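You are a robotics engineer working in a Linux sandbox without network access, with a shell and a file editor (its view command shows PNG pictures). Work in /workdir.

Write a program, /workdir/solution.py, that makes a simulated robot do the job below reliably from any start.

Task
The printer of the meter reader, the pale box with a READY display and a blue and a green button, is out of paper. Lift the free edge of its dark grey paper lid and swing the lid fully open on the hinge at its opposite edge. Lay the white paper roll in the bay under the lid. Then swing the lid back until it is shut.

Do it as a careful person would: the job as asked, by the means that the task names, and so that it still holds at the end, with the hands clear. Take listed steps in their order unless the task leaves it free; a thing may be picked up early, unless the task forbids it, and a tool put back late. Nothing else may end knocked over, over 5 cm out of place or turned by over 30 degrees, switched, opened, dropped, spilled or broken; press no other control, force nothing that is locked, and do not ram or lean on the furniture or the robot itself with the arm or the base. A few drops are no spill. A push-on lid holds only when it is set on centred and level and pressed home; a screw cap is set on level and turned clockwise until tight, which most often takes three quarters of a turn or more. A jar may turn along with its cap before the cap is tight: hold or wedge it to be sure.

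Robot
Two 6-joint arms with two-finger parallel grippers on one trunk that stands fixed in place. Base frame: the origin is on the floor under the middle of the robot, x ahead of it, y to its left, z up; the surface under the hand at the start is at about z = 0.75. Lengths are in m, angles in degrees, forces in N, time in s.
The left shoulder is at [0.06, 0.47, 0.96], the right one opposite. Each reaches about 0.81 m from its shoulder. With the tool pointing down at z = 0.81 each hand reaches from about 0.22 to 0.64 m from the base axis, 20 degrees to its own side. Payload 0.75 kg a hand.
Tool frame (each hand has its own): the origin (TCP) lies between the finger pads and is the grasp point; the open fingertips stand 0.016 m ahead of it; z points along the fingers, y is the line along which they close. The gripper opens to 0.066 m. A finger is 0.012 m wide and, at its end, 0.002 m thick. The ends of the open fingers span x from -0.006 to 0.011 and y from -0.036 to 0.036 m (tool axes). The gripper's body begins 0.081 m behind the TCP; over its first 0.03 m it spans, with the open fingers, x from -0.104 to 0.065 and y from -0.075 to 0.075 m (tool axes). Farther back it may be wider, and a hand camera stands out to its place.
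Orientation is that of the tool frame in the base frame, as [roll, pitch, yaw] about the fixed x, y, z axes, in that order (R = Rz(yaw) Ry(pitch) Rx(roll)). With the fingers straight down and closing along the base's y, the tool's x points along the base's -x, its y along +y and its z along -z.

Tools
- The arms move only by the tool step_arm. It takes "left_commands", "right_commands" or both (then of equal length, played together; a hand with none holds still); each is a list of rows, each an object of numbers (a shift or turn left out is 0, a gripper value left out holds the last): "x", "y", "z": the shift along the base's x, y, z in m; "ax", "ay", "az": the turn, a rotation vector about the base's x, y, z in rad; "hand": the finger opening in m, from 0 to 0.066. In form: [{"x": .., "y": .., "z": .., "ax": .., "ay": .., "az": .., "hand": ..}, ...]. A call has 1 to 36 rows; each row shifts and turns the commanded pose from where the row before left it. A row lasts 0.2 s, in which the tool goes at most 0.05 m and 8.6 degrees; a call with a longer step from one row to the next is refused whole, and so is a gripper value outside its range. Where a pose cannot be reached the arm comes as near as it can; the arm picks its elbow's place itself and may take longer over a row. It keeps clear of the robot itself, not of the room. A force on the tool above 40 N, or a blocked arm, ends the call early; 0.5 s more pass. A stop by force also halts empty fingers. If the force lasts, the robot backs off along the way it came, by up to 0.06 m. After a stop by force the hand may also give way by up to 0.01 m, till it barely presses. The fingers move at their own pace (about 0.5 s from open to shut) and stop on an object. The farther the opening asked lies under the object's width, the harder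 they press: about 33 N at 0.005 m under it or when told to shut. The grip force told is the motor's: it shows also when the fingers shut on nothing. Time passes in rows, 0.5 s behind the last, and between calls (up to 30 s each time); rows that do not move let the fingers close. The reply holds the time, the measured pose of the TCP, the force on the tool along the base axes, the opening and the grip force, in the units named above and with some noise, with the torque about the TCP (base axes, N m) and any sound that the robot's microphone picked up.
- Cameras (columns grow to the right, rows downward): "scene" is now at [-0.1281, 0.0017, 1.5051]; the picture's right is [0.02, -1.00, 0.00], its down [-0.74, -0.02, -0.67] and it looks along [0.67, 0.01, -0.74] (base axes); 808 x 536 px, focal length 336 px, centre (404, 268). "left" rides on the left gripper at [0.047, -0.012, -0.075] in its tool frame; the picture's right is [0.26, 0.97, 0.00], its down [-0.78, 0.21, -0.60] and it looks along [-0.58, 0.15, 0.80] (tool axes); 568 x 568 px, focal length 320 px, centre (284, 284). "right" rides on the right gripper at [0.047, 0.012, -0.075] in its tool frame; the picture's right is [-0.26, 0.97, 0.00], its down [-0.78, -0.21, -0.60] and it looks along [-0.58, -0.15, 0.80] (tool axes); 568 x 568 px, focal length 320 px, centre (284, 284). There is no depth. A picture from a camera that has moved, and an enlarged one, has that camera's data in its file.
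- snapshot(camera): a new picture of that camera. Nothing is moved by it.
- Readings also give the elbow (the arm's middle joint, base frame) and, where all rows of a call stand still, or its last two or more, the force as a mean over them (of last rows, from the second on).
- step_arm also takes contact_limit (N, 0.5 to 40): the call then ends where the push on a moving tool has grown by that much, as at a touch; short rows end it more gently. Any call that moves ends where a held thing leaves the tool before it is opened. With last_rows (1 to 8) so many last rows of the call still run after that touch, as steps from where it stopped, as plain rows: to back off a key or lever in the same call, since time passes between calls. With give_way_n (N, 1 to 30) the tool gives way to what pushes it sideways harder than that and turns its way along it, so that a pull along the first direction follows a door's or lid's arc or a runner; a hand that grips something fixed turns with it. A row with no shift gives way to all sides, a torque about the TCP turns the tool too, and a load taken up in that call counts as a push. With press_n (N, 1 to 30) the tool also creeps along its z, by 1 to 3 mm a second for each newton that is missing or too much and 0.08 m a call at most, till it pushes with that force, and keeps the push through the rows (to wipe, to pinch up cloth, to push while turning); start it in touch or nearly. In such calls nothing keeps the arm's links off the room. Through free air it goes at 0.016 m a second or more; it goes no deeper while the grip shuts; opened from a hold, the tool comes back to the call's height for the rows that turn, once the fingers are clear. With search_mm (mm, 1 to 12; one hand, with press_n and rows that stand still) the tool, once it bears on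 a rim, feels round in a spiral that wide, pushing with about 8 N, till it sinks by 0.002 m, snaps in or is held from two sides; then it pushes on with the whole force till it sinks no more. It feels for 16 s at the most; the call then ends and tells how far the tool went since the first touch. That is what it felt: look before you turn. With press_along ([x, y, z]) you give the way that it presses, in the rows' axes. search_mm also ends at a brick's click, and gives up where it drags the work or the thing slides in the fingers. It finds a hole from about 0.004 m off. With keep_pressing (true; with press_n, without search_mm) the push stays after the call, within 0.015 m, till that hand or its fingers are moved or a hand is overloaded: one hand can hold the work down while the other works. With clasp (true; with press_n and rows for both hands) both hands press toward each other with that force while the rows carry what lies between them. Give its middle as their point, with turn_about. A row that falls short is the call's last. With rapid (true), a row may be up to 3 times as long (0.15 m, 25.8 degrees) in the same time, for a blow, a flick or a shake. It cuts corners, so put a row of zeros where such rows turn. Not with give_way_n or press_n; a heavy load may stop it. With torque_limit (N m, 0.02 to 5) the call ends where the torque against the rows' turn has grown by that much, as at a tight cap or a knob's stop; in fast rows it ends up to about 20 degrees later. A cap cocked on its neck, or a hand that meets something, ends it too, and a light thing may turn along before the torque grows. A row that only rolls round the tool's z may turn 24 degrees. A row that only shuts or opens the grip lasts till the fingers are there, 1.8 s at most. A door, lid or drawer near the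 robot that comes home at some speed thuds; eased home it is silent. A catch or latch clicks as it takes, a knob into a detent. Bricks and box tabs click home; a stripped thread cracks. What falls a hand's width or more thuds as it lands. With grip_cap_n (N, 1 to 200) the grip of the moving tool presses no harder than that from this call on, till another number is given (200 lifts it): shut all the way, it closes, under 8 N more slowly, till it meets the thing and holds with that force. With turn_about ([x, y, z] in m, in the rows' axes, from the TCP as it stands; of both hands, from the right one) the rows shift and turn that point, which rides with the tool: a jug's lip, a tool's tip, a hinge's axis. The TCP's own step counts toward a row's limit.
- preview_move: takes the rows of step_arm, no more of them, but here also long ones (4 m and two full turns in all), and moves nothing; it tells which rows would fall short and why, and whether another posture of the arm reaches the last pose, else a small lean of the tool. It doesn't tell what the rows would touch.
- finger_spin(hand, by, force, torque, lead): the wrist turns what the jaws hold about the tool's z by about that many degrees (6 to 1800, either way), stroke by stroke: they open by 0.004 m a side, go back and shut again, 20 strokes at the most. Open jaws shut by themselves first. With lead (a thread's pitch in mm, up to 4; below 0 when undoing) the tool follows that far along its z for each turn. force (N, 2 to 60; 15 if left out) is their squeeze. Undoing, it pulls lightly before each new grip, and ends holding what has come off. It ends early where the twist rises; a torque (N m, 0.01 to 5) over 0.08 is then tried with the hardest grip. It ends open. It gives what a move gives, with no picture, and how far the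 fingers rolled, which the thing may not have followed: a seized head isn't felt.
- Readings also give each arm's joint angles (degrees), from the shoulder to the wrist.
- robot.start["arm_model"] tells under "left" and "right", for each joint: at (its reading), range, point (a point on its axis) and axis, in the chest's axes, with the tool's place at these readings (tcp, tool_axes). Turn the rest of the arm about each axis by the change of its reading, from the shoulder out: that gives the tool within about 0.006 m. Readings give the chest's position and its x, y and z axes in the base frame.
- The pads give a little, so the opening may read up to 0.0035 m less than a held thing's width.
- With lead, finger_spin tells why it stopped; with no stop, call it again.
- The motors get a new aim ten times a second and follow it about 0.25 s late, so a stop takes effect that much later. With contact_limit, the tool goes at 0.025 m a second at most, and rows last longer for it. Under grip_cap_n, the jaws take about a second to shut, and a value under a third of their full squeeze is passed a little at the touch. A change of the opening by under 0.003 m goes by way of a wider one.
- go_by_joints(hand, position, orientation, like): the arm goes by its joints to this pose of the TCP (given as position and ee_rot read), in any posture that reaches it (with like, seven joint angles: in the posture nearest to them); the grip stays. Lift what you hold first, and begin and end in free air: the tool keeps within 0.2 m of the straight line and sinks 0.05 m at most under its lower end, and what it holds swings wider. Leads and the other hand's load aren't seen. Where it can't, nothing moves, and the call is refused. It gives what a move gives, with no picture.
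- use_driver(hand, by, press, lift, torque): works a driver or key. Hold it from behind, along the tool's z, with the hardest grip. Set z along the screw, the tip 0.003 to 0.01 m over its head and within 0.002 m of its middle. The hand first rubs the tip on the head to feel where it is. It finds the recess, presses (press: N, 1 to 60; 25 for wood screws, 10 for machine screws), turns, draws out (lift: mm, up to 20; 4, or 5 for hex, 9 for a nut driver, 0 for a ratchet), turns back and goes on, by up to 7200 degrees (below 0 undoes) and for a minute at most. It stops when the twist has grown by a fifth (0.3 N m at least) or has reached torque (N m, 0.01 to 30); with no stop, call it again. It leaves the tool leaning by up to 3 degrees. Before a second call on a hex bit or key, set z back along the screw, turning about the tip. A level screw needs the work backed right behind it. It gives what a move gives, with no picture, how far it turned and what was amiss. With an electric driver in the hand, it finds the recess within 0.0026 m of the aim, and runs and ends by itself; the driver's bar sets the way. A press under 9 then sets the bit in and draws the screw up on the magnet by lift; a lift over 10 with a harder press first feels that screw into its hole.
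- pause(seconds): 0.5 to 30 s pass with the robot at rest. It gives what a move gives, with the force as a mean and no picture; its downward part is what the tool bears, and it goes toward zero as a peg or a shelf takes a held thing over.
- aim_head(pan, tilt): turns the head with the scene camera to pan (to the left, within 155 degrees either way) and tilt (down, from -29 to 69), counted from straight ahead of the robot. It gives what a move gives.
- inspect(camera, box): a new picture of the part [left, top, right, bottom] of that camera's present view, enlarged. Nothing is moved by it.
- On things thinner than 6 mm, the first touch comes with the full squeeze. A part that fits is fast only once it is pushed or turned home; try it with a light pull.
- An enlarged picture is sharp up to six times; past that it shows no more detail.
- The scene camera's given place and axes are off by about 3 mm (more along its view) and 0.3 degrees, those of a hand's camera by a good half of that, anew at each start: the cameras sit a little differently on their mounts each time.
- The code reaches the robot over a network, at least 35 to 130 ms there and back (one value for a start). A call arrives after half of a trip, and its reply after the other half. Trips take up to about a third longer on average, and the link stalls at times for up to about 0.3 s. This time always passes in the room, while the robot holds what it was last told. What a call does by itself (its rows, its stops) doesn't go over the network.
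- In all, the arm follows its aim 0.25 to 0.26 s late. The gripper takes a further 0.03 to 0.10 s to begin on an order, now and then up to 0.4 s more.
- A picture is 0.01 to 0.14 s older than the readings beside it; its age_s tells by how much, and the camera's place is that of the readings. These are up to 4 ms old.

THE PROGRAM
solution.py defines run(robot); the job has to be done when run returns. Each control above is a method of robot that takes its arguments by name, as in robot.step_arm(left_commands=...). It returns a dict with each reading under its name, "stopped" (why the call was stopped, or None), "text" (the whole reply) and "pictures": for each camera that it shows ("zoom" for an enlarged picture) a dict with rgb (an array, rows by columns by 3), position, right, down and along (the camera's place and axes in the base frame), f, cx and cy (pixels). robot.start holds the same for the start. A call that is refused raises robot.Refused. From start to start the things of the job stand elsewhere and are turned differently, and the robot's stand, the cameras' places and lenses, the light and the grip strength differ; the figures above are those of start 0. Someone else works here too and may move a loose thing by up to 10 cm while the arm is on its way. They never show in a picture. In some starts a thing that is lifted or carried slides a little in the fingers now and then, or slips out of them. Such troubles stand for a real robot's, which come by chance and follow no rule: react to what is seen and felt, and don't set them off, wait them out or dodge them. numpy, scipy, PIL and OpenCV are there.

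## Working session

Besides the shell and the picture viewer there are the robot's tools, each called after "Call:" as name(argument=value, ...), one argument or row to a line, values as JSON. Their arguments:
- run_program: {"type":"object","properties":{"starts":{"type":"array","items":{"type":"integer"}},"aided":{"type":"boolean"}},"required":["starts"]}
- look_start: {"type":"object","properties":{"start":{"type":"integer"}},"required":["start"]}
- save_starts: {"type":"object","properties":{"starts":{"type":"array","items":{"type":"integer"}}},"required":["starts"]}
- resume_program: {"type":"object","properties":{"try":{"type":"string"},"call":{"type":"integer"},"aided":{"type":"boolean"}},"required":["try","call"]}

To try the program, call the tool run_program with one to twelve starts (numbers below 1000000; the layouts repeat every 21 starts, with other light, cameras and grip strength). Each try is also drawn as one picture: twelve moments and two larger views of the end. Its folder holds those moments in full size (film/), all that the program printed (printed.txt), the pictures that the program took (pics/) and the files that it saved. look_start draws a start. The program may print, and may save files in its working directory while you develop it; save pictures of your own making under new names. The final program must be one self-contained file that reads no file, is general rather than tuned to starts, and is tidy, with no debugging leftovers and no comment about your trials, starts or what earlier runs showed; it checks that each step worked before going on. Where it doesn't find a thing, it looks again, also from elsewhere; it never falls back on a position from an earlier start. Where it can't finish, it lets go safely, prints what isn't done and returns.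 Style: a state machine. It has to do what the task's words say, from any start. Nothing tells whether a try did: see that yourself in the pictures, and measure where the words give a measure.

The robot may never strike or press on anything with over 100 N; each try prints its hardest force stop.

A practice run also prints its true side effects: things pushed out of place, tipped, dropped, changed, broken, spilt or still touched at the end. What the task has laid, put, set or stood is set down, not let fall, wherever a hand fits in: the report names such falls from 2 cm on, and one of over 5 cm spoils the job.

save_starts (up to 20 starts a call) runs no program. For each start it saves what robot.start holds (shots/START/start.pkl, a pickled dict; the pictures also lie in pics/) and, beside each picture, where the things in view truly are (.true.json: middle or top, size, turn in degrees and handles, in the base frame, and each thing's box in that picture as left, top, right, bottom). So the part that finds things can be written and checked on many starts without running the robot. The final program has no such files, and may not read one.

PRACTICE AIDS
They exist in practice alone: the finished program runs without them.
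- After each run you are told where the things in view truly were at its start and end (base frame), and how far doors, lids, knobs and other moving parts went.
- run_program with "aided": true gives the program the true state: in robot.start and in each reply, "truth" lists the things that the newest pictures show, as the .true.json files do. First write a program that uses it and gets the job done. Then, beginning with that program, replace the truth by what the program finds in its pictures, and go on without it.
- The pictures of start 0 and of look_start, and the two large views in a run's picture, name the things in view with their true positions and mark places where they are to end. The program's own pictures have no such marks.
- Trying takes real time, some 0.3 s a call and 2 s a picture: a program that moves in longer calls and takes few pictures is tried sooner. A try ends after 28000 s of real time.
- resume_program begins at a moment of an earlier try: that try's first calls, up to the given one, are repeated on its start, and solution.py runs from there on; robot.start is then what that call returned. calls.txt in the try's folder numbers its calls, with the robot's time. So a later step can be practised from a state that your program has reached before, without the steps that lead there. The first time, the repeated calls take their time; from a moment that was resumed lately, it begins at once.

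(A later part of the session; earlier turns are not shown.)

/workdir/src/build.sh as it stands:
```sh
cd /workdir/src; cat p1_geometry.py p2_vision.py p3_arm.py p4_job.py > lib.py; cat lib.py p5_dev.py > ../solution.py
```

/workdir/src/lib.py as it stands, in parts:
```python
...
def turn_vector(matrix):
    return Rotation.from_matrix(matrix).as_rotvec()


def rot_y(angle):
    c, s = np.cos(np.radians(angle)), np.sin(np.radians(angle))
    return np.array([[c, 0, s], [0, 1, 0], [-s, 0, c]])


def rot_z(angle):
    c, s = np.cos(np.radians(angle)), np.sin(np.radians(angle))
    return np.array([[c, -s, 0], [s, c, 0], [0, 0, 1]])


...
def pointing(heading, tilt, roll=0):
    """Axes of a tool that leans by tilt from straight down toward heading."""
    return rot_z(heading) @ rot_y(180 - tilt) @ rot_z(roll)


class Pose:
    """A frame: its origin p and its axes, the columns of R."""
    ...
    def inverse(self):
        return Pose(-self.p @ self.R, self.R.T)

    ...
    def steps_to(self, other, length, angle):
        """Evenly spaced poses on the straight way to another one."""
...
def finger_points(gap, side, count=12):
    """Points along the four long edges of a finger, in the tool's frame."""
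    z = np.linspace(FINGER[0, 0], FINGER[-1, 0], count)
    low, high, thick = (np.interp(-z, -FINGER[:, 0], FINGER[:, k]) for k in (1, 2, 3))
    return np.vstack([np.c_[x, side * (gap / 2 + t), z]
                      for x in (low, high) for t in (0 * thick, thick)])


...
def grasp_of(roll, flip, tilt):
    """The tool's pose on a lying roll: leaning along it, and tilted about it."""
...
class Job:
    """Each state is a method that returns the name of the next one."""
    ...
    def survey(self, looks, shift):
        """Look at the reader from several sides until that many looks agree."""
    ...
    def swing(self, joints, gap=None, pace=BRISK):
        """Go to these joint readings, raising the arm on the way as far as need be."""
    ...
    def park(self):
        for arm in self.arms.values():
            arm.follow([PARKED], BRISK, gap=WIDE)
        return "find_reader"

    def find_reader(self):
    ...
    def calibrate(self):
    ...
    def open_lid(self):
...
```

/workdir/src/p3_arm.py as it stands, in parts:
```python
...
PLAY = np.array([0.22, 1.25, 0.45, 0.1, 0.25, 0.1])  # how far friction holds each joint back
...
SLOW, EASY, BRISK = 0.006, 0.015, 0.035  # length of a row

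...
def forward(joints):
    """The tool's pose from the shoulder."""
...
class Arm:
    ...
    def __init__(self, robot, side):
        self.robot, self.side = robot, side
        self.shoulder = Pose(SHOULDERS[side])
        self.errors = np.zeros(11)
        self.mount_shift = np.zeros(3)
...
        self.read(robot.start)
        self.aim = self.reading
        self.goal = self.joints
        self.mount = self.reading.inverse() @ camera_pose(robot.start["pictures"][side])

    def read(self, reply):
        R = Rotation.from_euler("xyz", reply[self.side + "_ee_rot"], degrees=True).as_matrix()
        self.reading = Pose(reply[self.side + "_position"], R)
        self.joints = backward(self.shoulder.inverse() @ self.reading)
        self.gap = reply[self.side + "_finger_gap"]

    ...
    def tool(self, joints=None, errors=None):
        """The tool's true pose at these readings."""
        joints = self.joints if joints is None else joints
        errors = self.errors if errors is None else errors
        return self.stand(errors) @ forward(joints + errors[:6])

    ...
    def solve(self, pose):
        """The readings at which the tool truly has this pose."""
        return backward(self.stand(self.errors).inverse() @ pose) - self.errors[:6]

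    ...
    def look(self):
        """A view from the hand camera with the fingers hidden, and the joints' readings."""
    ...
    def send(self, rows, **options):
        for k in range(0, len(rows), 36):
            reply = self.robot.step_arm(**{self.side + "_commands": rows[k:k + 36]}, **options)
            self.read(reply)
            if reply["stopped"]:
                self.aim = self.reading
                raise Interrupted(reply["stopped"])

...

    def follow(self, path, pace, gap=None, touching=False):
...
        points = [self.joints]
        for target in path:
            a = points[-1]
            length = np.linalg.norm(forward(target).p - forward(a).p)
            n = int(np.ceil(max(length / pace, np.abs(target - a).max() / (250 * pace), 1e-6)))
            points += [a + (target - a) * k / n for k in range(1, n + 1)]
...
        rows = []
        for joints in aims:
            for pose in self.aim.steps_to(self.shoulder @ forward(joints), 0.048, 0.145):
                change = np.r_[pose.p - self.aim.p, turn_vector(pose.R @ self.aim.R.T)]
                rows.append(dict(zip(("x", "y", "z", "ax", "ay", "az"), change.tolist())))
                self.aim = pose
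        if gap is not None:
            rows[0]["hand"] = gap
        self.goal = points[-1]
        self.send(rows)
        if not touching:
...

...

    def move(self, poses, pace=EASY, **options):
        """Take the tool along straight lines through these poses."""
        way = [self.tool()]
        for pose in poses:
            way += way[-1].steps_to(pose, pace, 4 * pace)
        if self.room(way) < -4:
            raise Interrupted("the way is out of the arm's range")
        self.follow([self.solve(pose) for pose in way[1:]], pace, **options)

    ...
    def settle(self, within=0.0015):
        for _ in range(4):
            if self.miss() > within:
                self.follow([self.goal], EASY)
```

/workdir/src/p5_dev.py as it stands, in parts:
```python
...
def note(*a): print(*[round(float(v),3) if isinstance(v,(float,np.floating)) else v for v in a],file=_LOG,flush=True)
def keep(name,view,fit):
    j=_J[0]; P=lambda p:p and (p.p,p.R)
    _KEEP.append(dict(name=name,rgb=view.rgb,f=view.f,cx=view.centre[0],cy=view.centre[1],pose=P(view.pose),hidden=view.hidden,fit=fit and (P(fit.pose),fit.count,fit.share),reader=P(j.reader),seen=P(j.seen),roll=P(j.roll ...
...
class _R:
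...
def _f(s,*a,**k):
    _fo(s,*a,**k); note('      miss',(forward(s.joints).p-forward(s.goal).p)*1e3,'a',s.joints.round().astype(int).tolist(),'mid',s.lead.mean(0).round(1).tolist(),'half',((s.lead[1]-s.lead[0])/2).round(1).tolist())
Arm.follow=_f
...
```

```bash
cd /workdir/src; python3 - <<'EOF'
s=open('p3_arm.py').read()
a=s.index('    def follow('); b=s.index('    def move(')
s=s[:a]+'''    def follow(self, path, pace, gap=None, touching=False):
        """Go through these joint readings, leading each moving joint by its friction."""
        points = [self.joints]
        for target in path:
            a = points[-1]
            length = np.linalg.norm(forward(target).p - forward(a).p)
            n = int(np.ceil(max(length / pace, np.abs(target - a).max() / (250 * pace), 1e-6)))
            points += [a + (target - a) * k / n for k in range(1, n + 1)]
        aims, heading, passed = [], np.zeros(6), points[0]
        for k, point in enumerate(points[1:]):
            coming = points[min(k + 3, len(points) - 1)] - passed
            moving = np.abs(point - passed) > STILL
            resting = np.abs(coming) <= STILL
            heading = np.where(moving, np.sign(point - passed),
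                               np.where(resting & (k + 4 < len(points)), 0, heading))
            passed = np.where(moving, point, passed)
            lead = self.lead.mean(0) + heading * (self.lead[1] - self.lead[0]) / 2
            aims += [point + lead] if aims else [points[0] + lead, point + lead]
        rows = []
        for joints in aims:
            for pose in self.aim.steps_to(self.shoulder @ forward(joints), 0.048, 0.145):
                change = np.r_[pose.p - self.aim.p, turn_vector(pose.R @ self.aim.R.T)]
                rows.append(dict(zip(("x", "y", "z", "ax", "ay", "az"), change.tolist())))
                self.aim = pose
        if gap is not None:
            rows[0]["hand"] = gap
        self.goal = points[-1]
        self.send(rows)
        if not touching:
            self.learn(heading, np.linalg.norm(forward(points[0]).p - forward(self.goal).p))

    def learn(self, heading, distance):
        """Correct the leads by how far the joints fell short of the goal."""
        short = np.clip(self.goal - self.joints, -1.5, 1.5) * [1, 1, 1, 0.6, 0.9, 0.6]
        carry_over = min(1, distance / 0.15)
        self.lead += short * np.where([heading < 0, heading > 0], 1, carry_over) * (heading != 0)
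        half = np.clip((self.lead[1] - self.lead[0]) / 2, 0, 1.6 * PLAY + 0.2)
        self.lead = self.lead.mean(0) + [-half, half]

'''+s[b:]
s=s.replace('''        self.droop = np.zeros(6)
        self.heading = np.zeros(6)
''','''        self.lead = np.array([-PLAY, PLAY]) - SAG  # of each joint's aim, turning down and up
''').replace('''SLOW, EASY''','''SAG = np.array([0, 0.3, 1.2, 0, -0.5, 0])  # how far the arm's weight takes it past its aim
STILL = 0.05  # a joint that turns less than this counts as resting
SLOW, EASY''')
open('p3_arm.py','w').write(s)
s=open('p5_dev.py').read()
s=s.replace("'droop',s.droop.round(1).tolist())","'mid',s.lead.mean(0).round(1).tolist(),'half',((s.lead[1]-s.lead[0])/2).round(1).tolist())")
open('p5_dev.py','w').write(s)
EOF
cat > x2.py <<'EOF'
def run(robot):
    r=_R(robot); j=Job(r); j.visits['open_lid']=1
    j.park(); j.find_reader(); j.calibrate(); j.open_lid(); arm=j.arm
    arm.mount_shift=np.median([x for x in j.fingers if x is not None],0); j.survey(3,.004)
    h=grasp_of(Pose((0,0,0),rot_z(90)),0,0).inverse()@Pose((0,0,0),rot_z(90))
    out=[]
    for th,x,y in ((26,4,-6),(26,10,-6),(26,15,-6),(26,15,-18),(26,12,6),(16,10,-6),(16,14,-6)):
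        R=rot_y(-th)@pointing(-90,28,180); P=lambda z:j.reader@Pose(np.array([x,y,z])*1e-3-R@h.p,R)
        if not out: j.swing(arm.solve(P(90)),gap=.042)
        arm.move([P(80)]); arm.move([P(62)],.005); arm.settle(.001)
        for z in range(57,10,-3):
            arm.move([P(z)],.003,touching=z<54); c=(j.reader.inverse()@arm.tool()@h).p*1e3; note('   z',z,c)
            if c[2]-z>4: break
        T=j.reader.inverse()@arm.tool(); q=[]
        for side in(-1,1):
            F=T(finger_points(.042,side,200)); F=F[F[:,2]<.052]; q.append((np.r_[F.min(0)[:2],F.max(0)[:2]]*1e3).round(1) if len(F) else None)
        out.append(1); print((th,x,y),'stop',c,'fingers xmin ymin xmax ymax',*q)
        arm.move([P(80)],.01,touching=True)
        if th==26 and y==-18: keep('bay',arm.look()[0],None)
    j.lid=105; j.survey(1,.004)
    _pk.dump(_KEEP,open('keep.pkl','wb'))
EOF
sh build.sh; cat lib.py p5_dev.py x2.py > ../solution.py
```

```text
(no output)
```

Call:
run_program(
  starts=[19],
  aided=true,
)

```text
start 19: the program ran to its end; ended at 200 s after 122 calls; force stops 0; side effects: none; picture: runs/011_start19/film.png
truly, at the start (base frame, m): paper lid middle [0.62, 0.165, 0.835], turned to -0.0 degrees (shut 0.0, open 105.0); printer paper roll middle [0.418, -0.016, 0.771], turned -94.0 degrees; bench scale tare button middle [0.504, -0.05, 0.769], slid to -0.0 (shut 0.0, open 0.002); print button middle [0.529, 0.24, 0.788], slid to -0.0 (shut 0.0, open 0.004); read button middle [0.529, 0.29, 0.788], slid to -0.0 (shut 0.0, open 0.004); ultrasonic water meter middle [0.538, -0.207, 0.803], turned -90.0 degrees; meter reader middle [0.588, 0.28, 0.791], turned -90.0 degrees; bench scale middle [0.59, 0.005, 0.759], turned -90.0 degrees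; tester clamp lever middle [0.55, 0.539, 0.846], turned to 0.0 degrees (shut 0.0, open 90.0)
truly, at the end (base frame, m): paper lid middle [0.686, 0.165, 0.883], turned to 105.0 degrees (shut 0.0, open 105.0); printer paper roll middle [0.418, -0.016, 0.771], turned -94.0 degrees; paper roll bay top [0.626, 0.164, 0.78], turned -89.0 degrees; read button middle [0.531, 0.288, 0.788], slid to -0.0 (shut 0.0, open 0.004); meter reader middle [0.589, 0.279, 0.791], turned -89.0 degrees; print button middle [0.531, 0.238, 0.788], slid to -0.0 (shut 0.0, open 0.004); worn fibre washer middle [0.755, 0.367, 0.755], turned -90.0 degrees; worn fibre washer middle [0.739, 0.394, 0.755], turned -90.0 degrees; scrap dish middle [0.755, 0.385, 0.763], turned -90.0 degrees; worn fibre washer middle [0.771, 0.394, 0.755], turned -90.0 degrees; tester clamp lever middle [0.55, 0.539, 0.846], turned to 0.0 degrees (shut 0.0, open 90.0); test record pad middle [0.8, 0.155, 0.754], turned -90.0 degrees; meter reader cord middle [0.856, 0.286, 0.772]; bench scale middle [0.59, 0.005, 0.759], turned -90.0 degrees; rubber sealing washer middle [0.833, 0.458, 0.755], turned -90.0 degrees; ink pad middle [0.765, 0.035, 0.756], turned -90.0 degrees
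truly, parts that move: paper lid turns from 0 (shut) to 105 (open) degrees: -0 at the start, -0 to 105 on the way, 105 at the end; bench scale tare button slides from 0 (shut) to 2 (open) mm: -0 at the start, -0 to -0 on the way, -0 at the end; print button slides from 0 (shut) to 4 (open) mm: -0 at the start, -0 to -0 on the way, -0 at the end; read button slides from 0 (shut) to 4 (open) mm: -0 at the start, -0 to -0 on the way, -0 at the end; tester clamp lever turns from 0 (shut) to 90 (open) degrees: 0 at the start, 0 to 0 on the way, 0 at the end; tester clamp ram slides from 0 (shut) to 17 (open) mm: 0 at the start, 0 to 0 on the way, 0 at the end; spare meter lid turns from 0 (shut) to 265 (open) degrees: -0 at the start, -0 to -0 on the way, -0 at the end
(26, 4, -6) stop [ 7.01 -6.62 48.09] fingers xmin ymin xmax ymax None [-33.8 -14.3 -10.   15.6]
(26, 10, -6) stop [11.41 -7.07 45.13] fingers xmin ymin xmax ymax [31.6 -6.2 33.3 -5.5] [-32.7 -14.5  -5.5  19.1]
(26, 15, -6) stop [16.75 -6.2  40.56] fingers xmin ymin xmax ymax [ 34.5 -13.5  38.7   0.2] [-33.4 -14.   -0.3  24.8]
(26, 15, -18) stop [ 15.92 -17.94  40.49] fingers xmin ymin xmax ymax [ 33.6 -25.4  37.9 -11.4] [-33.8 -25.6  -1.2  12.8]
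(26, 12, 6) stop [14.    4.83 47.27] fingers xmin ymin xmax ymax None [-27.8  -3.   -3.   27.9]
(16, 10, -6) stop [11.48 -7.04 37.47] fingers xmin ymin xmax ymax [ 29.1 -14.6  36.    4.6] [-30.9 -14.6  -7.5  18.9]
(16, 14, -6) stop [15.84 -6.98 61.77] fingers xmin ymin xmax ymax None [-4.8 -5.9 -3.1 -5.6]
```

```bash
cd /workdir; ls; ls src; wc -l src/*.py; cat src/build.sh; cat src/p1_geometry.py
```

```text
dev
mos.py
pics
runs
shots
solution.py
src
start0
build.sh
dv.py
lib.py
p1_geometry.py
p2_vision.py
p3_arm.py
p4_job.py
p5_dev.py
t1.py
t2.py
t3.py
t4.py
x1.py
x2.py
   21 src/dv.py
 1000 src/lib.py
  209 src/p1_geometry.py
  252 src/p2_vision.py
  174 src/p3_arm.py
  365 src/p4_job.py
   44 src/p5_dev.py
   11 src/t1.py
   23 src/t2.py
   10 src/t3.py
   19 src/t4.py
   15 src/x1.py
   21 src/x2.py
 2164 total
cd /workdir/src; cat p1_geometry.py p2_vision.py p3_arm.py p4_job.py > lib.py; cat lib.py p5_dev.py > ../solution.py
"""Load the paper roll into the printer of the meter reader.

A state machine finds the reader, calibrates the arm on it, opens the lid, lays
the roll in the bay parallel to the hinge and shuts the lid. Every step is
checked in a picture before the next one begins. Lengths are in m, angles in
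degrees, rotation vectors in rad.
"""
from collections import Counter, namedtuple

import cv2
import numpy as np
from scipy.ndimage import gaussian_filter, gaussian_filter1d, map_coordinates
from scipy.optimize import least_squares
from scipy.spatial.transform import Rotation

X, Y, Z = np.eye(3)


# ------------------------------------------------------------------ geometry

def turn(vector):
    return Rotation.from_rotvec(vector).as_matrix()


def turn_vector(matrix):
    return Rotation.from_matrix(matrix).as_rotvec()


def rot_y(angle):
    c, s = np.cos(np.radians(angle)), np.sin(np.radians(angle))
    return np.array([[c, 0, s], [0, 1, 0], [-s, 0, c]])


def rot_z(angle):
    c, s = np.cos(np.radians(angle)), np.sin(np.radians(angle))
    return np.array([[c, -s, 0], [s, c, 0], [0, 0, 1]])


def unit(v):
    return v / (np.linalg.norm(v, axis=-1, keepdims=True) + 1e-12)


def bearing(v):
    return np.degrees(np.arctan2(v[1], v[0]))


def corners(low, high):
    return np.array(np.meshgrid(*zip(low, high))).reshape(3, -1).T


def pointing(heading, tilt, roll=0):
    """Axes of a tool that leans by tilt from straight down toward heading."""
    return rot_z(heading) @ rot_y(180 - tilt) @ rot_z(roll)


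class Pose:
    """A frame: its origin p and its axes, the columns of R."""

    def __init__(self, p=(0, 0, 0), R=np.eye(3)):
        self.p, self.R = np.array(p, float), R

    def __call__(self, points):
        return np.asarray(points) @ self.R.T + self.p

    def __matmul__(self, other):
        return Pose(self(other.p), self.R @ other.R)

    def inverse(self):
        return Pose(-self.p @ self.R, self.R.T)

    def shifted(self, by):
        return Pose(self.p + by, self.R)

    def nudged(self, x, pivot):
        """Shifted by x[:3] and turned by x[3:] about the pivot."""
        R = turn(x[3:])
        return Pose(pivot + R @ (self.p - pivot) + x[:3], R @ self.R)

    def steps_to(self, other, length, angle):
        """Evenly spaced poses on the straight way to another one."""
        shift, spin = other.p - self.p, turn_vector(other.R @ self.R.T)
        n = int(np.ceil(max(np.linalg.norm(shift) / length,
                            np.linalg.norm(spin) / angle, 1e-6)))
        return [Pose(self.p + shift * k / n, turn(spin * k / n) @ self.R)
                for k in range(1, n + 1)]


# -------------------------------------------------------------------- shapes
# The reader's frame lies in the middle of the bay's floor: x points to the
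# hinge, y along it toward the buttons, z up. The roll's x is its axis.

TABLE_Z = 0.75
BODY = (-0.122, -0.050, -0.030), (0.052, 0.280, 0.0)
KEYS = (-0.106, 0.063, 0.0), (-0.082, 0.137, 0.013)
HOUSING = (-0.0449, -0.0463, 0.0), (0.047, 0.0463, 0.052)
BAY = (-0.042, -0.040, 0.0), (0.040, 0.040, 0.052)
PAD = -0.0704, 0.0440, 0.0823, 0.2716
PAD_LINE = -0.0633, 0.0369, 0.0902, 0.2635
DISPLAY = -0.1111, -0.0811, 0.1580, 0.2678
BUTTONS = np.array([[-0.094, 0.075, 0.0104], [-0.094, 0.125, 0.0104]])  # green, blue
BUTTON_RADIUS = 0.0108
HINGE = np.array([0.047, 0.0, 0.055])
PLATE = (-0.094, -0.047, -0.003), (0.0, 0.047, 0.003)  # in the lid's frame
TAB = (-0.107, -0.020, -0.003), (-0.094, 0.020, 0.003)
LID_OPEN = 105
ROLL_LENGTH, ROLL_RADIUS, CORE_RADIUS = 0.057, 0.021, 0.006
DECK = (-1.0, -1.0, 0.0), (0.18, 1.0, 0.835)  # the robot's own, in the base frame

WIDE = 0.066
TIP = np.array([0.003, 0.0, 0.016])
FINGER = np.array([  # sections: z, least x, greatest x, thickness
    [0.0163, -0.0017, 0.008, 0.0015], [-0.038, -0.013, 0.021, 0.0215],
    [-0.055, -0.016, 0.032, 0.022], [-0.081, -0.016, 0.032, 0.022]])
HAND = [((-0.030, -0.075, -0.111), (0.035, 0.075, -0.081)),  # rail
        ((-0.104, -0.025, -0.111), (0.065, 0.025, -0.081)),  # bracket
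        ((0.035, -0.028, -0.095), (0.065, 0.028, -0.060))]   # camera


def lid_frame(angle):
    return Pose(HINGE, rot_y(angle))


def finger_points(gap, side, count=12):
    """Points along the four long edges of a finger, in the tool's frame."""
    z = np.linspace(FINGER[0, 0], FINGER[-1, 0], count)
    low, high, thick = (np.interp(-z, -FINGER[:, 0], FINGER[:, k]) for k in (1, 2, 3))
    return np.vstack([np.c_[x, side * (gap / 2 + t), z]
                      for x in (low, high) for t in (0 * thick, thick)])


def hand_points(gap):
    return np.vstack([finger_points(gap, 1), finger_points(gap, -1)]
                     + [corners(*box) for box in HAND])


def roll_points():
    a = np.linspace(0, 2 * np.pi, 24, endpoint=False)
    return np.vstack([np.c_[0 * a + x, ROLL_RADIUS * np.cos(a), ROLL_RADIUS * np.sin(a)]
                      for x in (-ROLL_LENGTH / 2, 0, ROLL_LENGTH / 2)])


def box_distance(points, box):
    """How far the nearest point is from the box; below zero inside it."""
    out = np.maximum(np.array(box[0]) - points, points - np.array(box[1]))
    return (np.linalg.norm(np.maximum(out, 0), axis=1) + np.minimum(out.max(1), 0)).min()


# An edge model has a row for each sample: place, direction, brighter side.

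def line_edge(a, b, count, bright):
    a, b = np.array(a, float), np.array(b, float)
    places = a + (b - a) * np.linspace(0.08, 0.92, count)[:, None]
    return np.c_[places, np.tile(np.r_[unit(b - a), bright], (count, 1))]


def patch_edges(x0, x1, y0, y1, counts, sign=1):
    z = 0.0005
    return [line_edge((x0, y0, z), (x0, y1, z), counts[0], -sign * X),
            line_edge((x1, y0, z), (x1, y1, z), counts[0], sign * X),
            line_edge((x0, y0, z), (x1, y0, z), counts[1], -sign * Y),
            line_edge((x0, y1, z), (x1, y1, z), counts[1], sign * Y)]


def reader_edges(eye):
    edges = patch_edges(*PAD, (30, 22)) + patch_edges(*DISPLAY, (14, 5))
    for sign in (1, -1):
        outline = PAD_LINE + sign * 0.00114 * np.array([1, -1, 1, -1])
        edges += patch_edges(*outline, (14, 10), sign)
    (front, right, _), (back, left, _) = HOUSING
    if eye[0] < -0.06:
        edges.append(line_edge((front, right, 0), (front, left, 0), 24, -X))
    if eye[1] > 0.06:
        edges.append(line_edge((front, left, 0), (back, left, 0), 24, Y))
    for centre in BUTTONS:
        for angle in bearing(centre - eye) + np.linspace(-80, 80, 13):
            out = rot_z(angle) @ X
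            edges.append(np.r_[centre + BUTTON_RADIUS * out, np.cross(Z, out), out])
    return np.vstack(edges)


def roll_edges(eye):
    facing = np.arctan2(eye[2], eye[1])
    half = np.arccos(ROLL_RADIUS / max(np.hypot(eye[1], eye[2]), 1.1 * ROLL_RADIUS))
    end = ROLL_LENGTH / 2 * X
    edges = []
    for side in (-1, 1):
        out = turn((facing + side * half) * X) @ Y
        edges.append(line_edge(ROLL_RADIUS * out - end, ROLL_RADIUS * out + end, 20, -out))
        for angle in facing + np.linspace(-0.85, 0.85, 18) * half:
            out = turn(angle * X) @ Y
            edges.append(np.r_[side * end + ROLL_RADIUS * out, np.cross(X, out), -side * X])
        if unit(eye - side * end)[0] * side > 0.25:
            for angle in np.linspace(0, 2 * np.pi, 12, endpoint=False):
                out = turn(angle * X) @ Y
                edges.append(np.r_[side * end + CORE_RADIUS * out, np.cross(X, out), out])
    return np.vstack(edges)


def open_finger_edges():
    edges = []
    for side in (-1, 1):
        y = side * WIDE / 2
        edges += [line_edge((0.008, y, 0.0163), (-0.0017, y, 0.0163), 8, Z),
                  line_edge((-0.0017, y, 0.0163), (-0.010, y, -0.025), 16, -X),
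                  line_edge((0.0081, side * 0.0345, 0.0163), (0.0175, side * 0.049, -0.025),
                            16, X)]
    return np.vstack(edges)
```

```bash
cd /workdir; cat src/p2_vision.py
```

```text
# -------------------------------------------------------------------- vision

Fit = namedtuple("Fit", "x pose covariance count share")
Sight = namedtuple("Sight", "joints pose covariance")
PIVOT = 0.09 * Z  # where the fingers are, in a hand camera's frame


def camera_pose(picture):
    return Pose(picture["position"], np.c_[picture["right"], picture["down"], picture["along"]])


class View:
    """A picture, the pose of its camera and the pixels that are not to be used."""

    def __init__(self, picture, pose=None):
        self.rgb = np.asarray(picture["rgb"])
        self.pose = pose or camera_pose(picture)
        self.f, self.centre = picture["f"], np.array([picture["cx"], picture["cy"]])
        self.size = np.array(self.rgb.shape[1::-1])
        self.red = gaussian_filter(self.rgb[..., 0].astype("f4"), 0.7)
        self.light = np.log(gaussian_filter(self.rgb.mean(2, dtype="f4"), 0.7) + 8)
        self.hidden = np.zeros(self.red.shape, "u1")

    def pixels(self, local):
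        """Pixels of points given in the camera's frame."""
        return self.centre + self.f * local[..., :2] / np.maximum(local[..., 2:], 0.005)

    def project(self, points):
        return self.pixels(self.pose.inverse()(points))

    def hit(self, pixel, z):
        ray = self.pose.R @ np.r_[(pixel - self.centre) / self.f, 1]
        return self.pose.p + ray * (z - self.pose.p[2]) / ray[2]

    def hide(self, points, margin=6):
        outline = cv2.convexHull(self.project(points).astype("i4"))
        cv2.fillPoly(self.hidden, [outline], 1)
        cv2.polylines(self.hidden, [outline], True, 1, 2 * margin)

    def shows(self, pixels):
        column, row = np.moveaxis(np.clip(pixels, 0, self.size - 1).astype(int), -1, 0)
        inside = ((pixels > 3) & (pixels < self.size - 3)).all(-1)
        return inside & (self.hidden[row, column] == 0)


def sample(image, pixels):
    return map_coordinates(image, np.moveaxis(pixels[..., ::-1] - 0.5, -1, 0),
                           order=1, mode="nearest")


def fit_edges(view, edges, place, sigma, reach):
    """Fit an edge model to the picture; None if too little of it is in view.

    place(x) is the model's pose in the camera's frame. Its parameters x lie
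    about zero by sigma, and the edges within reach pixels of where they are.
    """
    sigma = np.array(sigma)
    prior = 0.25 * np.eye(len(sigma))
    u = np.zeros(len(sigma))

    def pixels(at, toward=0):
        return view.pixels(place(at * sigma)(edges[:, :3] + 1e-4 * toward))

    for stage, span in enumerate((int(reach), 4, 3)):
        here = pixels(u)
        along = unit(pixels(u, edges[:, 3:6]) - here)
        across = along[:, ::-1] * [1, -1]
        across *= np.sign(((pixels(u, edges[:, 6:]) - here) * across).sum(1))[:, None]
        seen = view.shows(here)
        if seen.sum() < 20:
            return None
        slope = np.stack([((pixels(u + 0.01 * e) - here) * across).sum(1)[seen] * 100
                          for e in np.eye(len(u))], 1)
        offsets = np.arange(-span - 1, span + 1.01, 0.5)
        probes = here[seen, None] + offsets[:, None] * across[seen, None]
        profile = np.mean([sample(view.red, probes + k * along[seen, None])
                           for k in (-1.5, 0, 1.5)], 0)
        rise, offsets = profile[:, 2:] - profile[:, :-2], offsets[1:-1]
        if stage == 0:
            u = coarse_search(rise, slope, span)
            continue
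        found, strong = nearest_rise(rise, offsets, span)
        step = 0 * u
        for scale in (1.5, 1, 0.7, 0.5, 0.5):
            weighted = slope.T * strong / (1 + ((slope @ step - found) / scale) ** 2)
            information = weighted @ slope + prior
            step = np.linalg.solve(information, weighted @ found - prior @ u)
        u = u + step
    good = strong & (np.abs(slope @ step - found) < 1)
    covariance = 0.25 * np.linalg.inv(information) * np.outer(sigma, sigma)
    return Fit(u * sigma, place(u * sigma), covariance, good.sum(), good.mean())


def coarse_search(rise, slope, span):
    """The parameters that put the most samples on a rise, by a population search."""
    random = np.random.default_rng(0)
    response = np.tanh(np.maximum(rise, 0) / 8)
    rows = np.arange(len(rise))
    trials = random.normal(size=(1500, slope.shape[1]))
    for blur in np.geomspace(max(span / 2, 2), 1.2, 10):
        smooth = gaussian_filter1d(response, blur, axis=1, mode="constant")
        columns = np.clip(np.rint(2 * (trials @ slope.T + span)), 0, rise.shape[1] - 1)
        score = smooth[rows, columns.astype(int)].sum(1) - 0.3 * (trials ** 2).sum(1)
        best = trials[np.argsort(-score)[:60]]
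        a, b, c = best[random.integers(60, size=(3, 900))]
        trials = np.vstack([best, a + 0.6 * (b - c)])
    return trials[0]


def nearest_rise(rise, offsets, span):
    """For each profile, where its steepest rise near the middle is, and if it is clear."""
    rows = np.arange(len(rise))
    k = (rise * np.exp(-2 * (offsets / span) ** 2))[:, 1:-1].argmax(1) + 1
    for _ in range(2):
        uphill = np.argmax([rise[rows, k + d] for d in (-1, 0, 1)], 0) - 1
        k = np.clip(k + uphill, 1, len(offsets) - 2)
    a, b, c = (rise[rows, k + d] for d in (-1, 0, 1))
    fraction = np.clip(0.5 * (a - c) / np.minimum(a - 2 * b + c, -1e-6), -1, 1)
    return offsets[k] + 0.5 * fraction, b > 3


def button_pairs(view, z):
    """Pixels of a green and a blue spot that match the buttons, and the pose they imply."""
    red, green, blue = np.moveaxis(np.log(cv2.GaussianBlur(view.rgb.astype("f4"), (0, 0), 0.8)
                                          + 12), 2, 0)
    spots = []
    for mask in (green - np.maximum(red, blue) > 0.2,
                 (blue - red > 0.5) & (blue - green > 0.13) & (blue > 4)):
        _, _, stats, middles = cv2.connectedComponentsWithStats(mask.astype("u1"))
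        spots.append([])
        for area, pixel in zip(stats[1:, cv2.CC_STAT_AREA], middles[1:] + 0.5):
            point = view.hit(pixel, z + BUTTONS[0, 2])
            depth = view.pose.inverse()(point)[2]
            if depth > 0 and 0.3 < area / np.pi * (depth / view.f / BUTTON_RADIUS) ** 2 < 3:
                spots[-1].append((pixel, point))
    spacing = np.linalg.norm(BUTTONS[1] - BUTTONS[0])
    for green_pixel, a in spots[0]:
        for blue_pixel, b in spots[1]:
            if 0.7 < np.linalg.norm(b - a) / spacing < 1.4:
                R = rot_z(bearing(b - a) - 90)
                yield np.array([green_pixel, blue_pixel]), Pose((a + b) / 2 - R @ BUTTONS.mean(0), R)


def fit_standing_reader(view, guess):
    """The reader's pose in an enlarged scene picture, or None."""
    to_camera = view.pose.inverse()
    for shift, spin, reach in ((0.003, 0.05, 36), (0.001, 0.01, 8)):
        fit = fit_edges(
            view, reader_edges(guess.inverse()(view.pose.p)),
            lambda x: to_camera @ guess.nudged(x, guess(BUTTONS[1])),
            [shift, shift, 0.003, 0.005, 0.005, spin], reach)
        if fit is None:
            return None
        guess = view.pose @ fit.pose
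    return guess if fit.share > 0.4 else None


def fit_near_reader(view, expected):
    """The best fit of the reader in a hand camera's picture, or None."""
    to_camera = view.pose.inverse()
    guesses = [to_camera @ expected]
    for pixels, pose in button_pairs(view, expected.p[2]):
        def misfit(x):
            place = to_camera.nudged(x[:6], PIVOT) @ expected.nudged(
                np.r_[x[6:8], 0, 0, 0, x[8]], expected(BUTTONS[0]))
            return np.r_[(view.pixels(place(BUTTONS - 0.003 * Z)) - pixels).ravel() / 1.5,
                         x[:3] / 0.005, x[3:6] / 0.05, x[6:8] / 0.01, x[8] / 0.03]

        x = least_squares(misfit, np.zeros(9), x_scale=0.01).x
        guesses += [to_camera @ pose, to_camera.nudged(x[:6], PIVOT) @ expected.nudged(
            np.r_[x[6:8], 0, 0, 0, x[8]], expected(BUTTONS[0]))]
    fits = []
    for guess in guesses:
        for shift, spin, reach in ((0.005, 0.02, 24), (0.003, 0.015, 5)):
            fit = fit_edges(view, reader_edges(guess.inverse().p),
                            lambda x: guess.nudged(x, PIVOT), [shift] * 3 + [spin] * 3, reach)
            if fit is None:
                break
            guess = fit.pose
        if fit and fit.share > 0.6 and fit.count > 60:
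            fits.append(fit)
    return max(fits, key=lambda fit: fit.count * fit.share ** 2, default=None)


def lid_angle(view, reader):
    """The angle at which the outline of the lid's dark tab shows best, and how well."""
    angles = np.arange(-4, LID_OPEN + 5, 0.2)
    scores = []
    for angle in angles:
        pixels = view.project((reader @ lid_frame(angle))(corners(*TAB)))
        a = cv2.convexHull(pixels.astype("f4"))[:, 0]
        side = np.roll(a, -1, 0) - a
        out = unit(side[:, ::-1] * [1, -1])
        out *= np.sign(((a - a.mean(0)) * out).sum(1))[:, None]
        on = a + side * np.linspace(0.1, 0.9, 12)[:, None, None]
        step = sample(view.light, on + 2 * out) - sample(view.light, on - 2 * out)
        scores.append(np.average(np.tanh(step / 0.15).mean(0),
                                 weights=np.linalg.norm(side, axis=1)))
    scores = gaussian_filter1d(scores, 1.5)
    return angles[scores.argmax()], scores.max()


def roll_candidates(view, centres, count):
    """Poses of a lying roll at these centres that look most like it, with their scores.

    The barrel is brighter than what is around it and even along its length.
    """
    centres = centres[view.shows(view.project(centres))]
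    if not len(centres):
        return []
    spread, half = np.linspace(-0.7, 0.7, 5), ROLL_LENGTH / 2
    arc = ROLL_RADIUS * np.c_[np.sin(1.4 * spread), np.cos(1.4 * spread)]
    sides = [np.c_[half * spread, s * ROLL_RADIUS + 0 * spread, 0 * spread] for s in (-1, 1)]
    sides += [np.c_[s * half + 0 * spread, arc] for s in (-1, 1)]
    outward = 0.0055 * np.array([-Y, Y, -X, X])[:, None]
    barrel = [np.c_[half * spread, np.tile(point, (5, 1))] for point in 0.8 * arc[[0, 1, 3, 4]]]
    probes = np.array([sides - outward, sides + outward, barrel])
    yaws = np.arange(0, 180, 12)
    scores = []
    for yaw in yaws:
        axis = rot_z(yaw) @ X
        across = unit(np.cross(view.pose.p - centres, axis))
        axes = np.stack([0 * across + axis, across, np.cross(axis, across)], 1)
        pixels = view.project(centres + np.einsum("abck,nkj->abcnj", probes, axes))
        inner, outer, middle = sample(view.light, pixels)
        shown = view.shows(pixels)
        contrast = np.where(shown[0] & shown[1], np.tanh((inner - outer) / 0.12), 0.5)
        by_side = np.sort(contrast.mean(1), 0)
        rough = (np.abs(np.diff(middle, axis=1)) * shown[2, :, 1:] * shown[2, :, :-1])
        scores.append(by_side.mean(0) + 0.3 * by_side[:2].mean(0) - 8 * rough.mean((0, 1)))
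    scores, found = np.array(scores), []
    for _ in range(count):
        i, k = np.unravel_index(scores.argmax(), scores.shape)
        found.append((scores[i, k], Pose(centres[k], rot_z(yaws[i]))))
        scores[:, np.linalg.norm(centres - centres[k], axis=1) < 0.03] = -9
    return found


def fit_roll(view, guess, sigma):
    """The pose of the roll near a guess, which is off by sigma along and about its axes."""
    to_camera = view.pose.inverse()
    for scale in (1, 0.5):
        reach = 4 + 2.5 * scale * max(sigma[:3]) * view.f / to_camera(guess.p)[2]
        fit = fit_edges(view, roll_edges(guess.inverse()(view.pose.p)),
                        lambda x: to_camera @ guess @ Pose(x[:3], turn(np.r_[0, x[3:]])),
                        scale * np.array(sigma), reach)
        if fit is None:
            return None
        guess = view.pose @ fit.pose
    return fit._replace(pose=guess)
```

```bash
cd /workdir; cat src/p3_arm.py
```

```text
# ----------------------------------------------------------------------- arm

SHOULDERS = {"left": np.array([0.06, 0.47, 0.96]), "right": np.array([0.06, -0.47, 0.96])}
UPPER_ARM, FOREARM, WRIST, ELBOW_SKEW = 0.30594, 0.3, 0.2, 11.31
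# The range that plans use: short of the stops, of a straight elbow and of a straight wrist.
LOWEST = np.array([-170, -100, 26, -170, 8, -172])
HIGHEST = np.array([170, 68, 170, 170, 122, 172])
PLAY = np.array([0.22, 1.25, 0.45, 0.1, 0.25, 0.1])  # how far friction holds each joint back
SAG = np.array([0, 0.3, 1.2, 0, -0.5, 0])  # how far the arm's weight takes it past its aim
STILL = 0.05  # a joint that turns less than this counts as resting
SLOW, EASY, BRISK = 0.006, 0.015, 0.035  # length of a row


class Interrupted(Exception):
    """A move could not be planned or was stopped on its way."""


def forward(joints):
    """The tool's pose from the shoulder."""
    base, shoulder, elbow, twist, wrist, spin = joints
    upper = rot_z(base) @ rot_y(shoulder + ELBOW_SKEW)
    fore = rot_z(base) @ rot_y(shoulder + elbow)
    R = fore @ rot_z(twist) @ rot_y(wrist) @ rot_z(spin)
    return Pose(UPPER_ARM * upper[:, 2] + FOREARM * fore[:, 2] + WRIST * R[:, 2], R)


def backward(pose):
    """The joint angles for a tool's pose from the shoulder; out of reach, a straight arm."""
    w = pose.p - WRIST * pose.R[:, 2]
    d = np.clip(np.linalg.norm(w), 0.02, UPPER_ARM + FOREARM - 1e-9)
    bend = np.arccos((d * d - UPPER_ARM ** 2 - FOREARM ** 2) / (2 * UPPER_ARM * FOREARM))
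    lift = np.arccos((d * d + UPPER_ARM ** 2 - FOREARM ** 2) / (2 * d * UPPER_ARM))
    shoulder = np.degrees(np.arctan2(np.hypot(w[0], w[1]), w[2]) - lift) - ELBOW_SKEW
    elbow = np.degrees(bend) + ELBOW_SKEW
    M = (rot_z(bearing(w)) @ rot_y(shoulder + elbow)).T @ pose.R
    return np.array([bearing(w), shoulder, elbow, bearing(M[:, 2]),
                     np.degrees(np.arccos(np.clip(M[2, 2], -1, 1))), bearing(M[2] * [-1, 1, 1])])


class Arm:
    """One arm: where it truly is, and moves that make up for its soft joints.

    errors holds what the readings don't tell: six joint offsets, the lean of the
    robot's stand (two angles) and the turn of the hand camera on its mount.
    """

    def __init__(self, robot, side):
        self.robot, self.side = robot, side
        self.shoulder = Pose(SHOULDERS[side])
        self.errors = np.zeros(11)
        self.mount_shift = np.zeros(3)
        self.lead = np.array([-PLAY, PLAY]) - SAG  # of each joint's aim, turning down and up
        self.read(robot.start)
        self.aim = self.reading
        self.goal = self.joints
        self.mount = self.reading.inverse() @ camera_pose(robot.start["pictures"][side])

    def read(self, reply):
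        R = Rotation.from_euler("xyz", reply[self.side + "_ee_rot"], degrees=True).as_matrix()
        self.reading = Pose(reply[self.side + "_position"], R)
        self.joints = backward(self.shoulder.inverse() @ self.reading)
        self.gap = reply[self.side + "_finger_gap"]

    def stand(self, errors):
        return self.shoulder @ Pose(R=turn(np.radians(np.r_[errors[6:8], 0])))

    def tool(self, joints=None, errors=None):
        """The tool's true pose at these readings."""
        joints = self.joints if joints is None else joints
        errors = self.errors if errors is None else errors
        return self.stand(errors) @ forward(joints + errors[:6])

    def camera(self, joints, errors=None):
        errors = self.errors if errors is None else errors
        mount = Pose(R=turn(np.radians(errors[8:]))) @ self.mount.shifted(self.mount_shift)
        return self.tool(joints, errors) @ mount

    def solve(self, pose):
        """The readings at which the tool truly has this pose."""
        return backward(self.stand(self.errors).inverse() @ pose) - self.errors[:6]

    def room(self, poses):
        """How far all joints stay inside their range, in degrees, along these poses."""
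        path = np.array([self.solve(pose) for pose in poses])
        if np.abs(np.diff(path, axis=0)).max(initial=0) > 150:
            return -180
        return np.minimum(path - LOWEST, HIGHEST - path).min()

    def look(self):
        """A view from the hand camera with the fingers hidden, and the joints' readings."""
        picture = self.robot.snapshot(camera=self.side)["pictures"][self.side]
        joints = backward(self.shoulder.inverse() @ camera_pose(picture) @ self.mount.inverse())
        view = View(picture, self.camera(joints))
        for side in (-1, 1):
            points = finger_points(self.gap, side)
            view.hide(self.tool(joints)(points[points[:, 2] > -0.04]))
            view.hide(self.tool(joints)(points[(points[:, 2] < -0.03) & (points[:, 2] > -0.06)]))
        return view, joints

    def find_fingers(self, view):
        """Measure where the camera sits on its mount from the open fingers' outline."""
        bare = View(dict(rgb=view.rgb, f=view.f, cx=view.centre[0], cy=view.centre[1]), view.pose)
        fit = fit_edges(bare, open_finger_edges(), lambda x: self.mount.shifted(x).inverse(),
                        [0.002] * 3, 18)
        return fit.x if fit and fit.share > 0.55 else None

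    def send(self, rows, **options):
        for k in range(0, len(rows), 36):
            reply = self.robot.step_arm(**{self.side + "_commands": rows[k:k + 36]}, **options)
            self.read(reply)
            if reply["stopped"]:
                self.aim = self.reading
                raise Interrupted(reply["stopped"])

    def grip(self, gap):
        self.send([{"hand": gap}])

    def follow(self, path, pace, gap=None, touching=False):
        """Go through these joint readings, leading each moving joint by its friction."""
        points = [self.joints]
        for target in path:
            a = points[-1]
            length = np.linalg.norm(forward(target).p - forward(a).p)
            n = int(np.ceil(max(length / pace, np.abs(target - a).max() / (250 * pace), 1e-6)))
            points += [a + (target - a) * k / n for k in range(1, n + 1)]
        aims, heading, passed = [], np.zeros(6), points[0]
        for k, point in enumerate(points[1:]):
            coming = points[min(k + 3, len(points) - 1)] - passed
            moving = np.abs(point - passed) > STILL
            resting = np.abs(coming) <= STILL
            heading = np.where(moving, np.sign(point - passed),
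                               np.where(resting & (k + 4 < len(points)), 0, heading))
            passed = np.where(moving, point, passed)
            lead = self.lead.mean(0) + heading * (self.lead[1] - self.lead[0]) / 2
            aims += [point + lead] if aims else [points[0] + lead, point + lead]
        rows = []
        for joints in aims:
            for pose in self.aim.steps_to(self.shoulder @ forward(joints), 0.048, 0.145):
                change = np.r_[pose.p - self.aim.p, turn_vector(pose.R @ self.aim.R.T)]
                rows.append(dict(zip(("x", "y", "z", "ax", "ay", "az"), change.tolist())))
                self.aim = pose
        if gap is not None:
            rows[0]["hand"] = gap
        self.goal = points[-1]
        self.send(rows)
        if not touching:
            self.learn(heading, np.linalg.norm(forward(points[0]).p - forward(self.goal).p))

    def learn(self, heading, distance):
        """Correct the leads by how far the joints fell short of the goal."""
        short = np.clip(self.goal - self.joints, -1.5, 1.5) * [1, 1, 1, 0.6, 0.9, 0.6]
        carry_over = min(1, distance / 0.15)
        self.lead += short * np.where([heading < 0, heading > 0], 1, carry_over) * (heading != 0)
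        half = np.clip((self.lead[1] - self.lead[0]) / 2, 0, 1.6 * PLAY + 0.2)
        self.lead = self.lead.mean(0) + [-half, half]

    def move(self, poses, pace=EASY, **options):
        """Take the tool along straight lines through these poses."""
        way = [self.tool()]
        for pose in poses:
            way += way[-1].steps_to(pose, pace, 4 * pace)
        if self.room(way) < -4:
            raise Interrupted("the way is out of the arm's range")
        self.follow([self.solve(pose) for pose in way[1:]], pace, **options)

    def miss(self):
        return np.linalg.norm(forward(self.joints).p - forward(self.goal).p)

    def settle(self, within=0.0015):
        for _ in range(4):
            if self.miss() > within:
                self.follow([self.goal], EASY)
```

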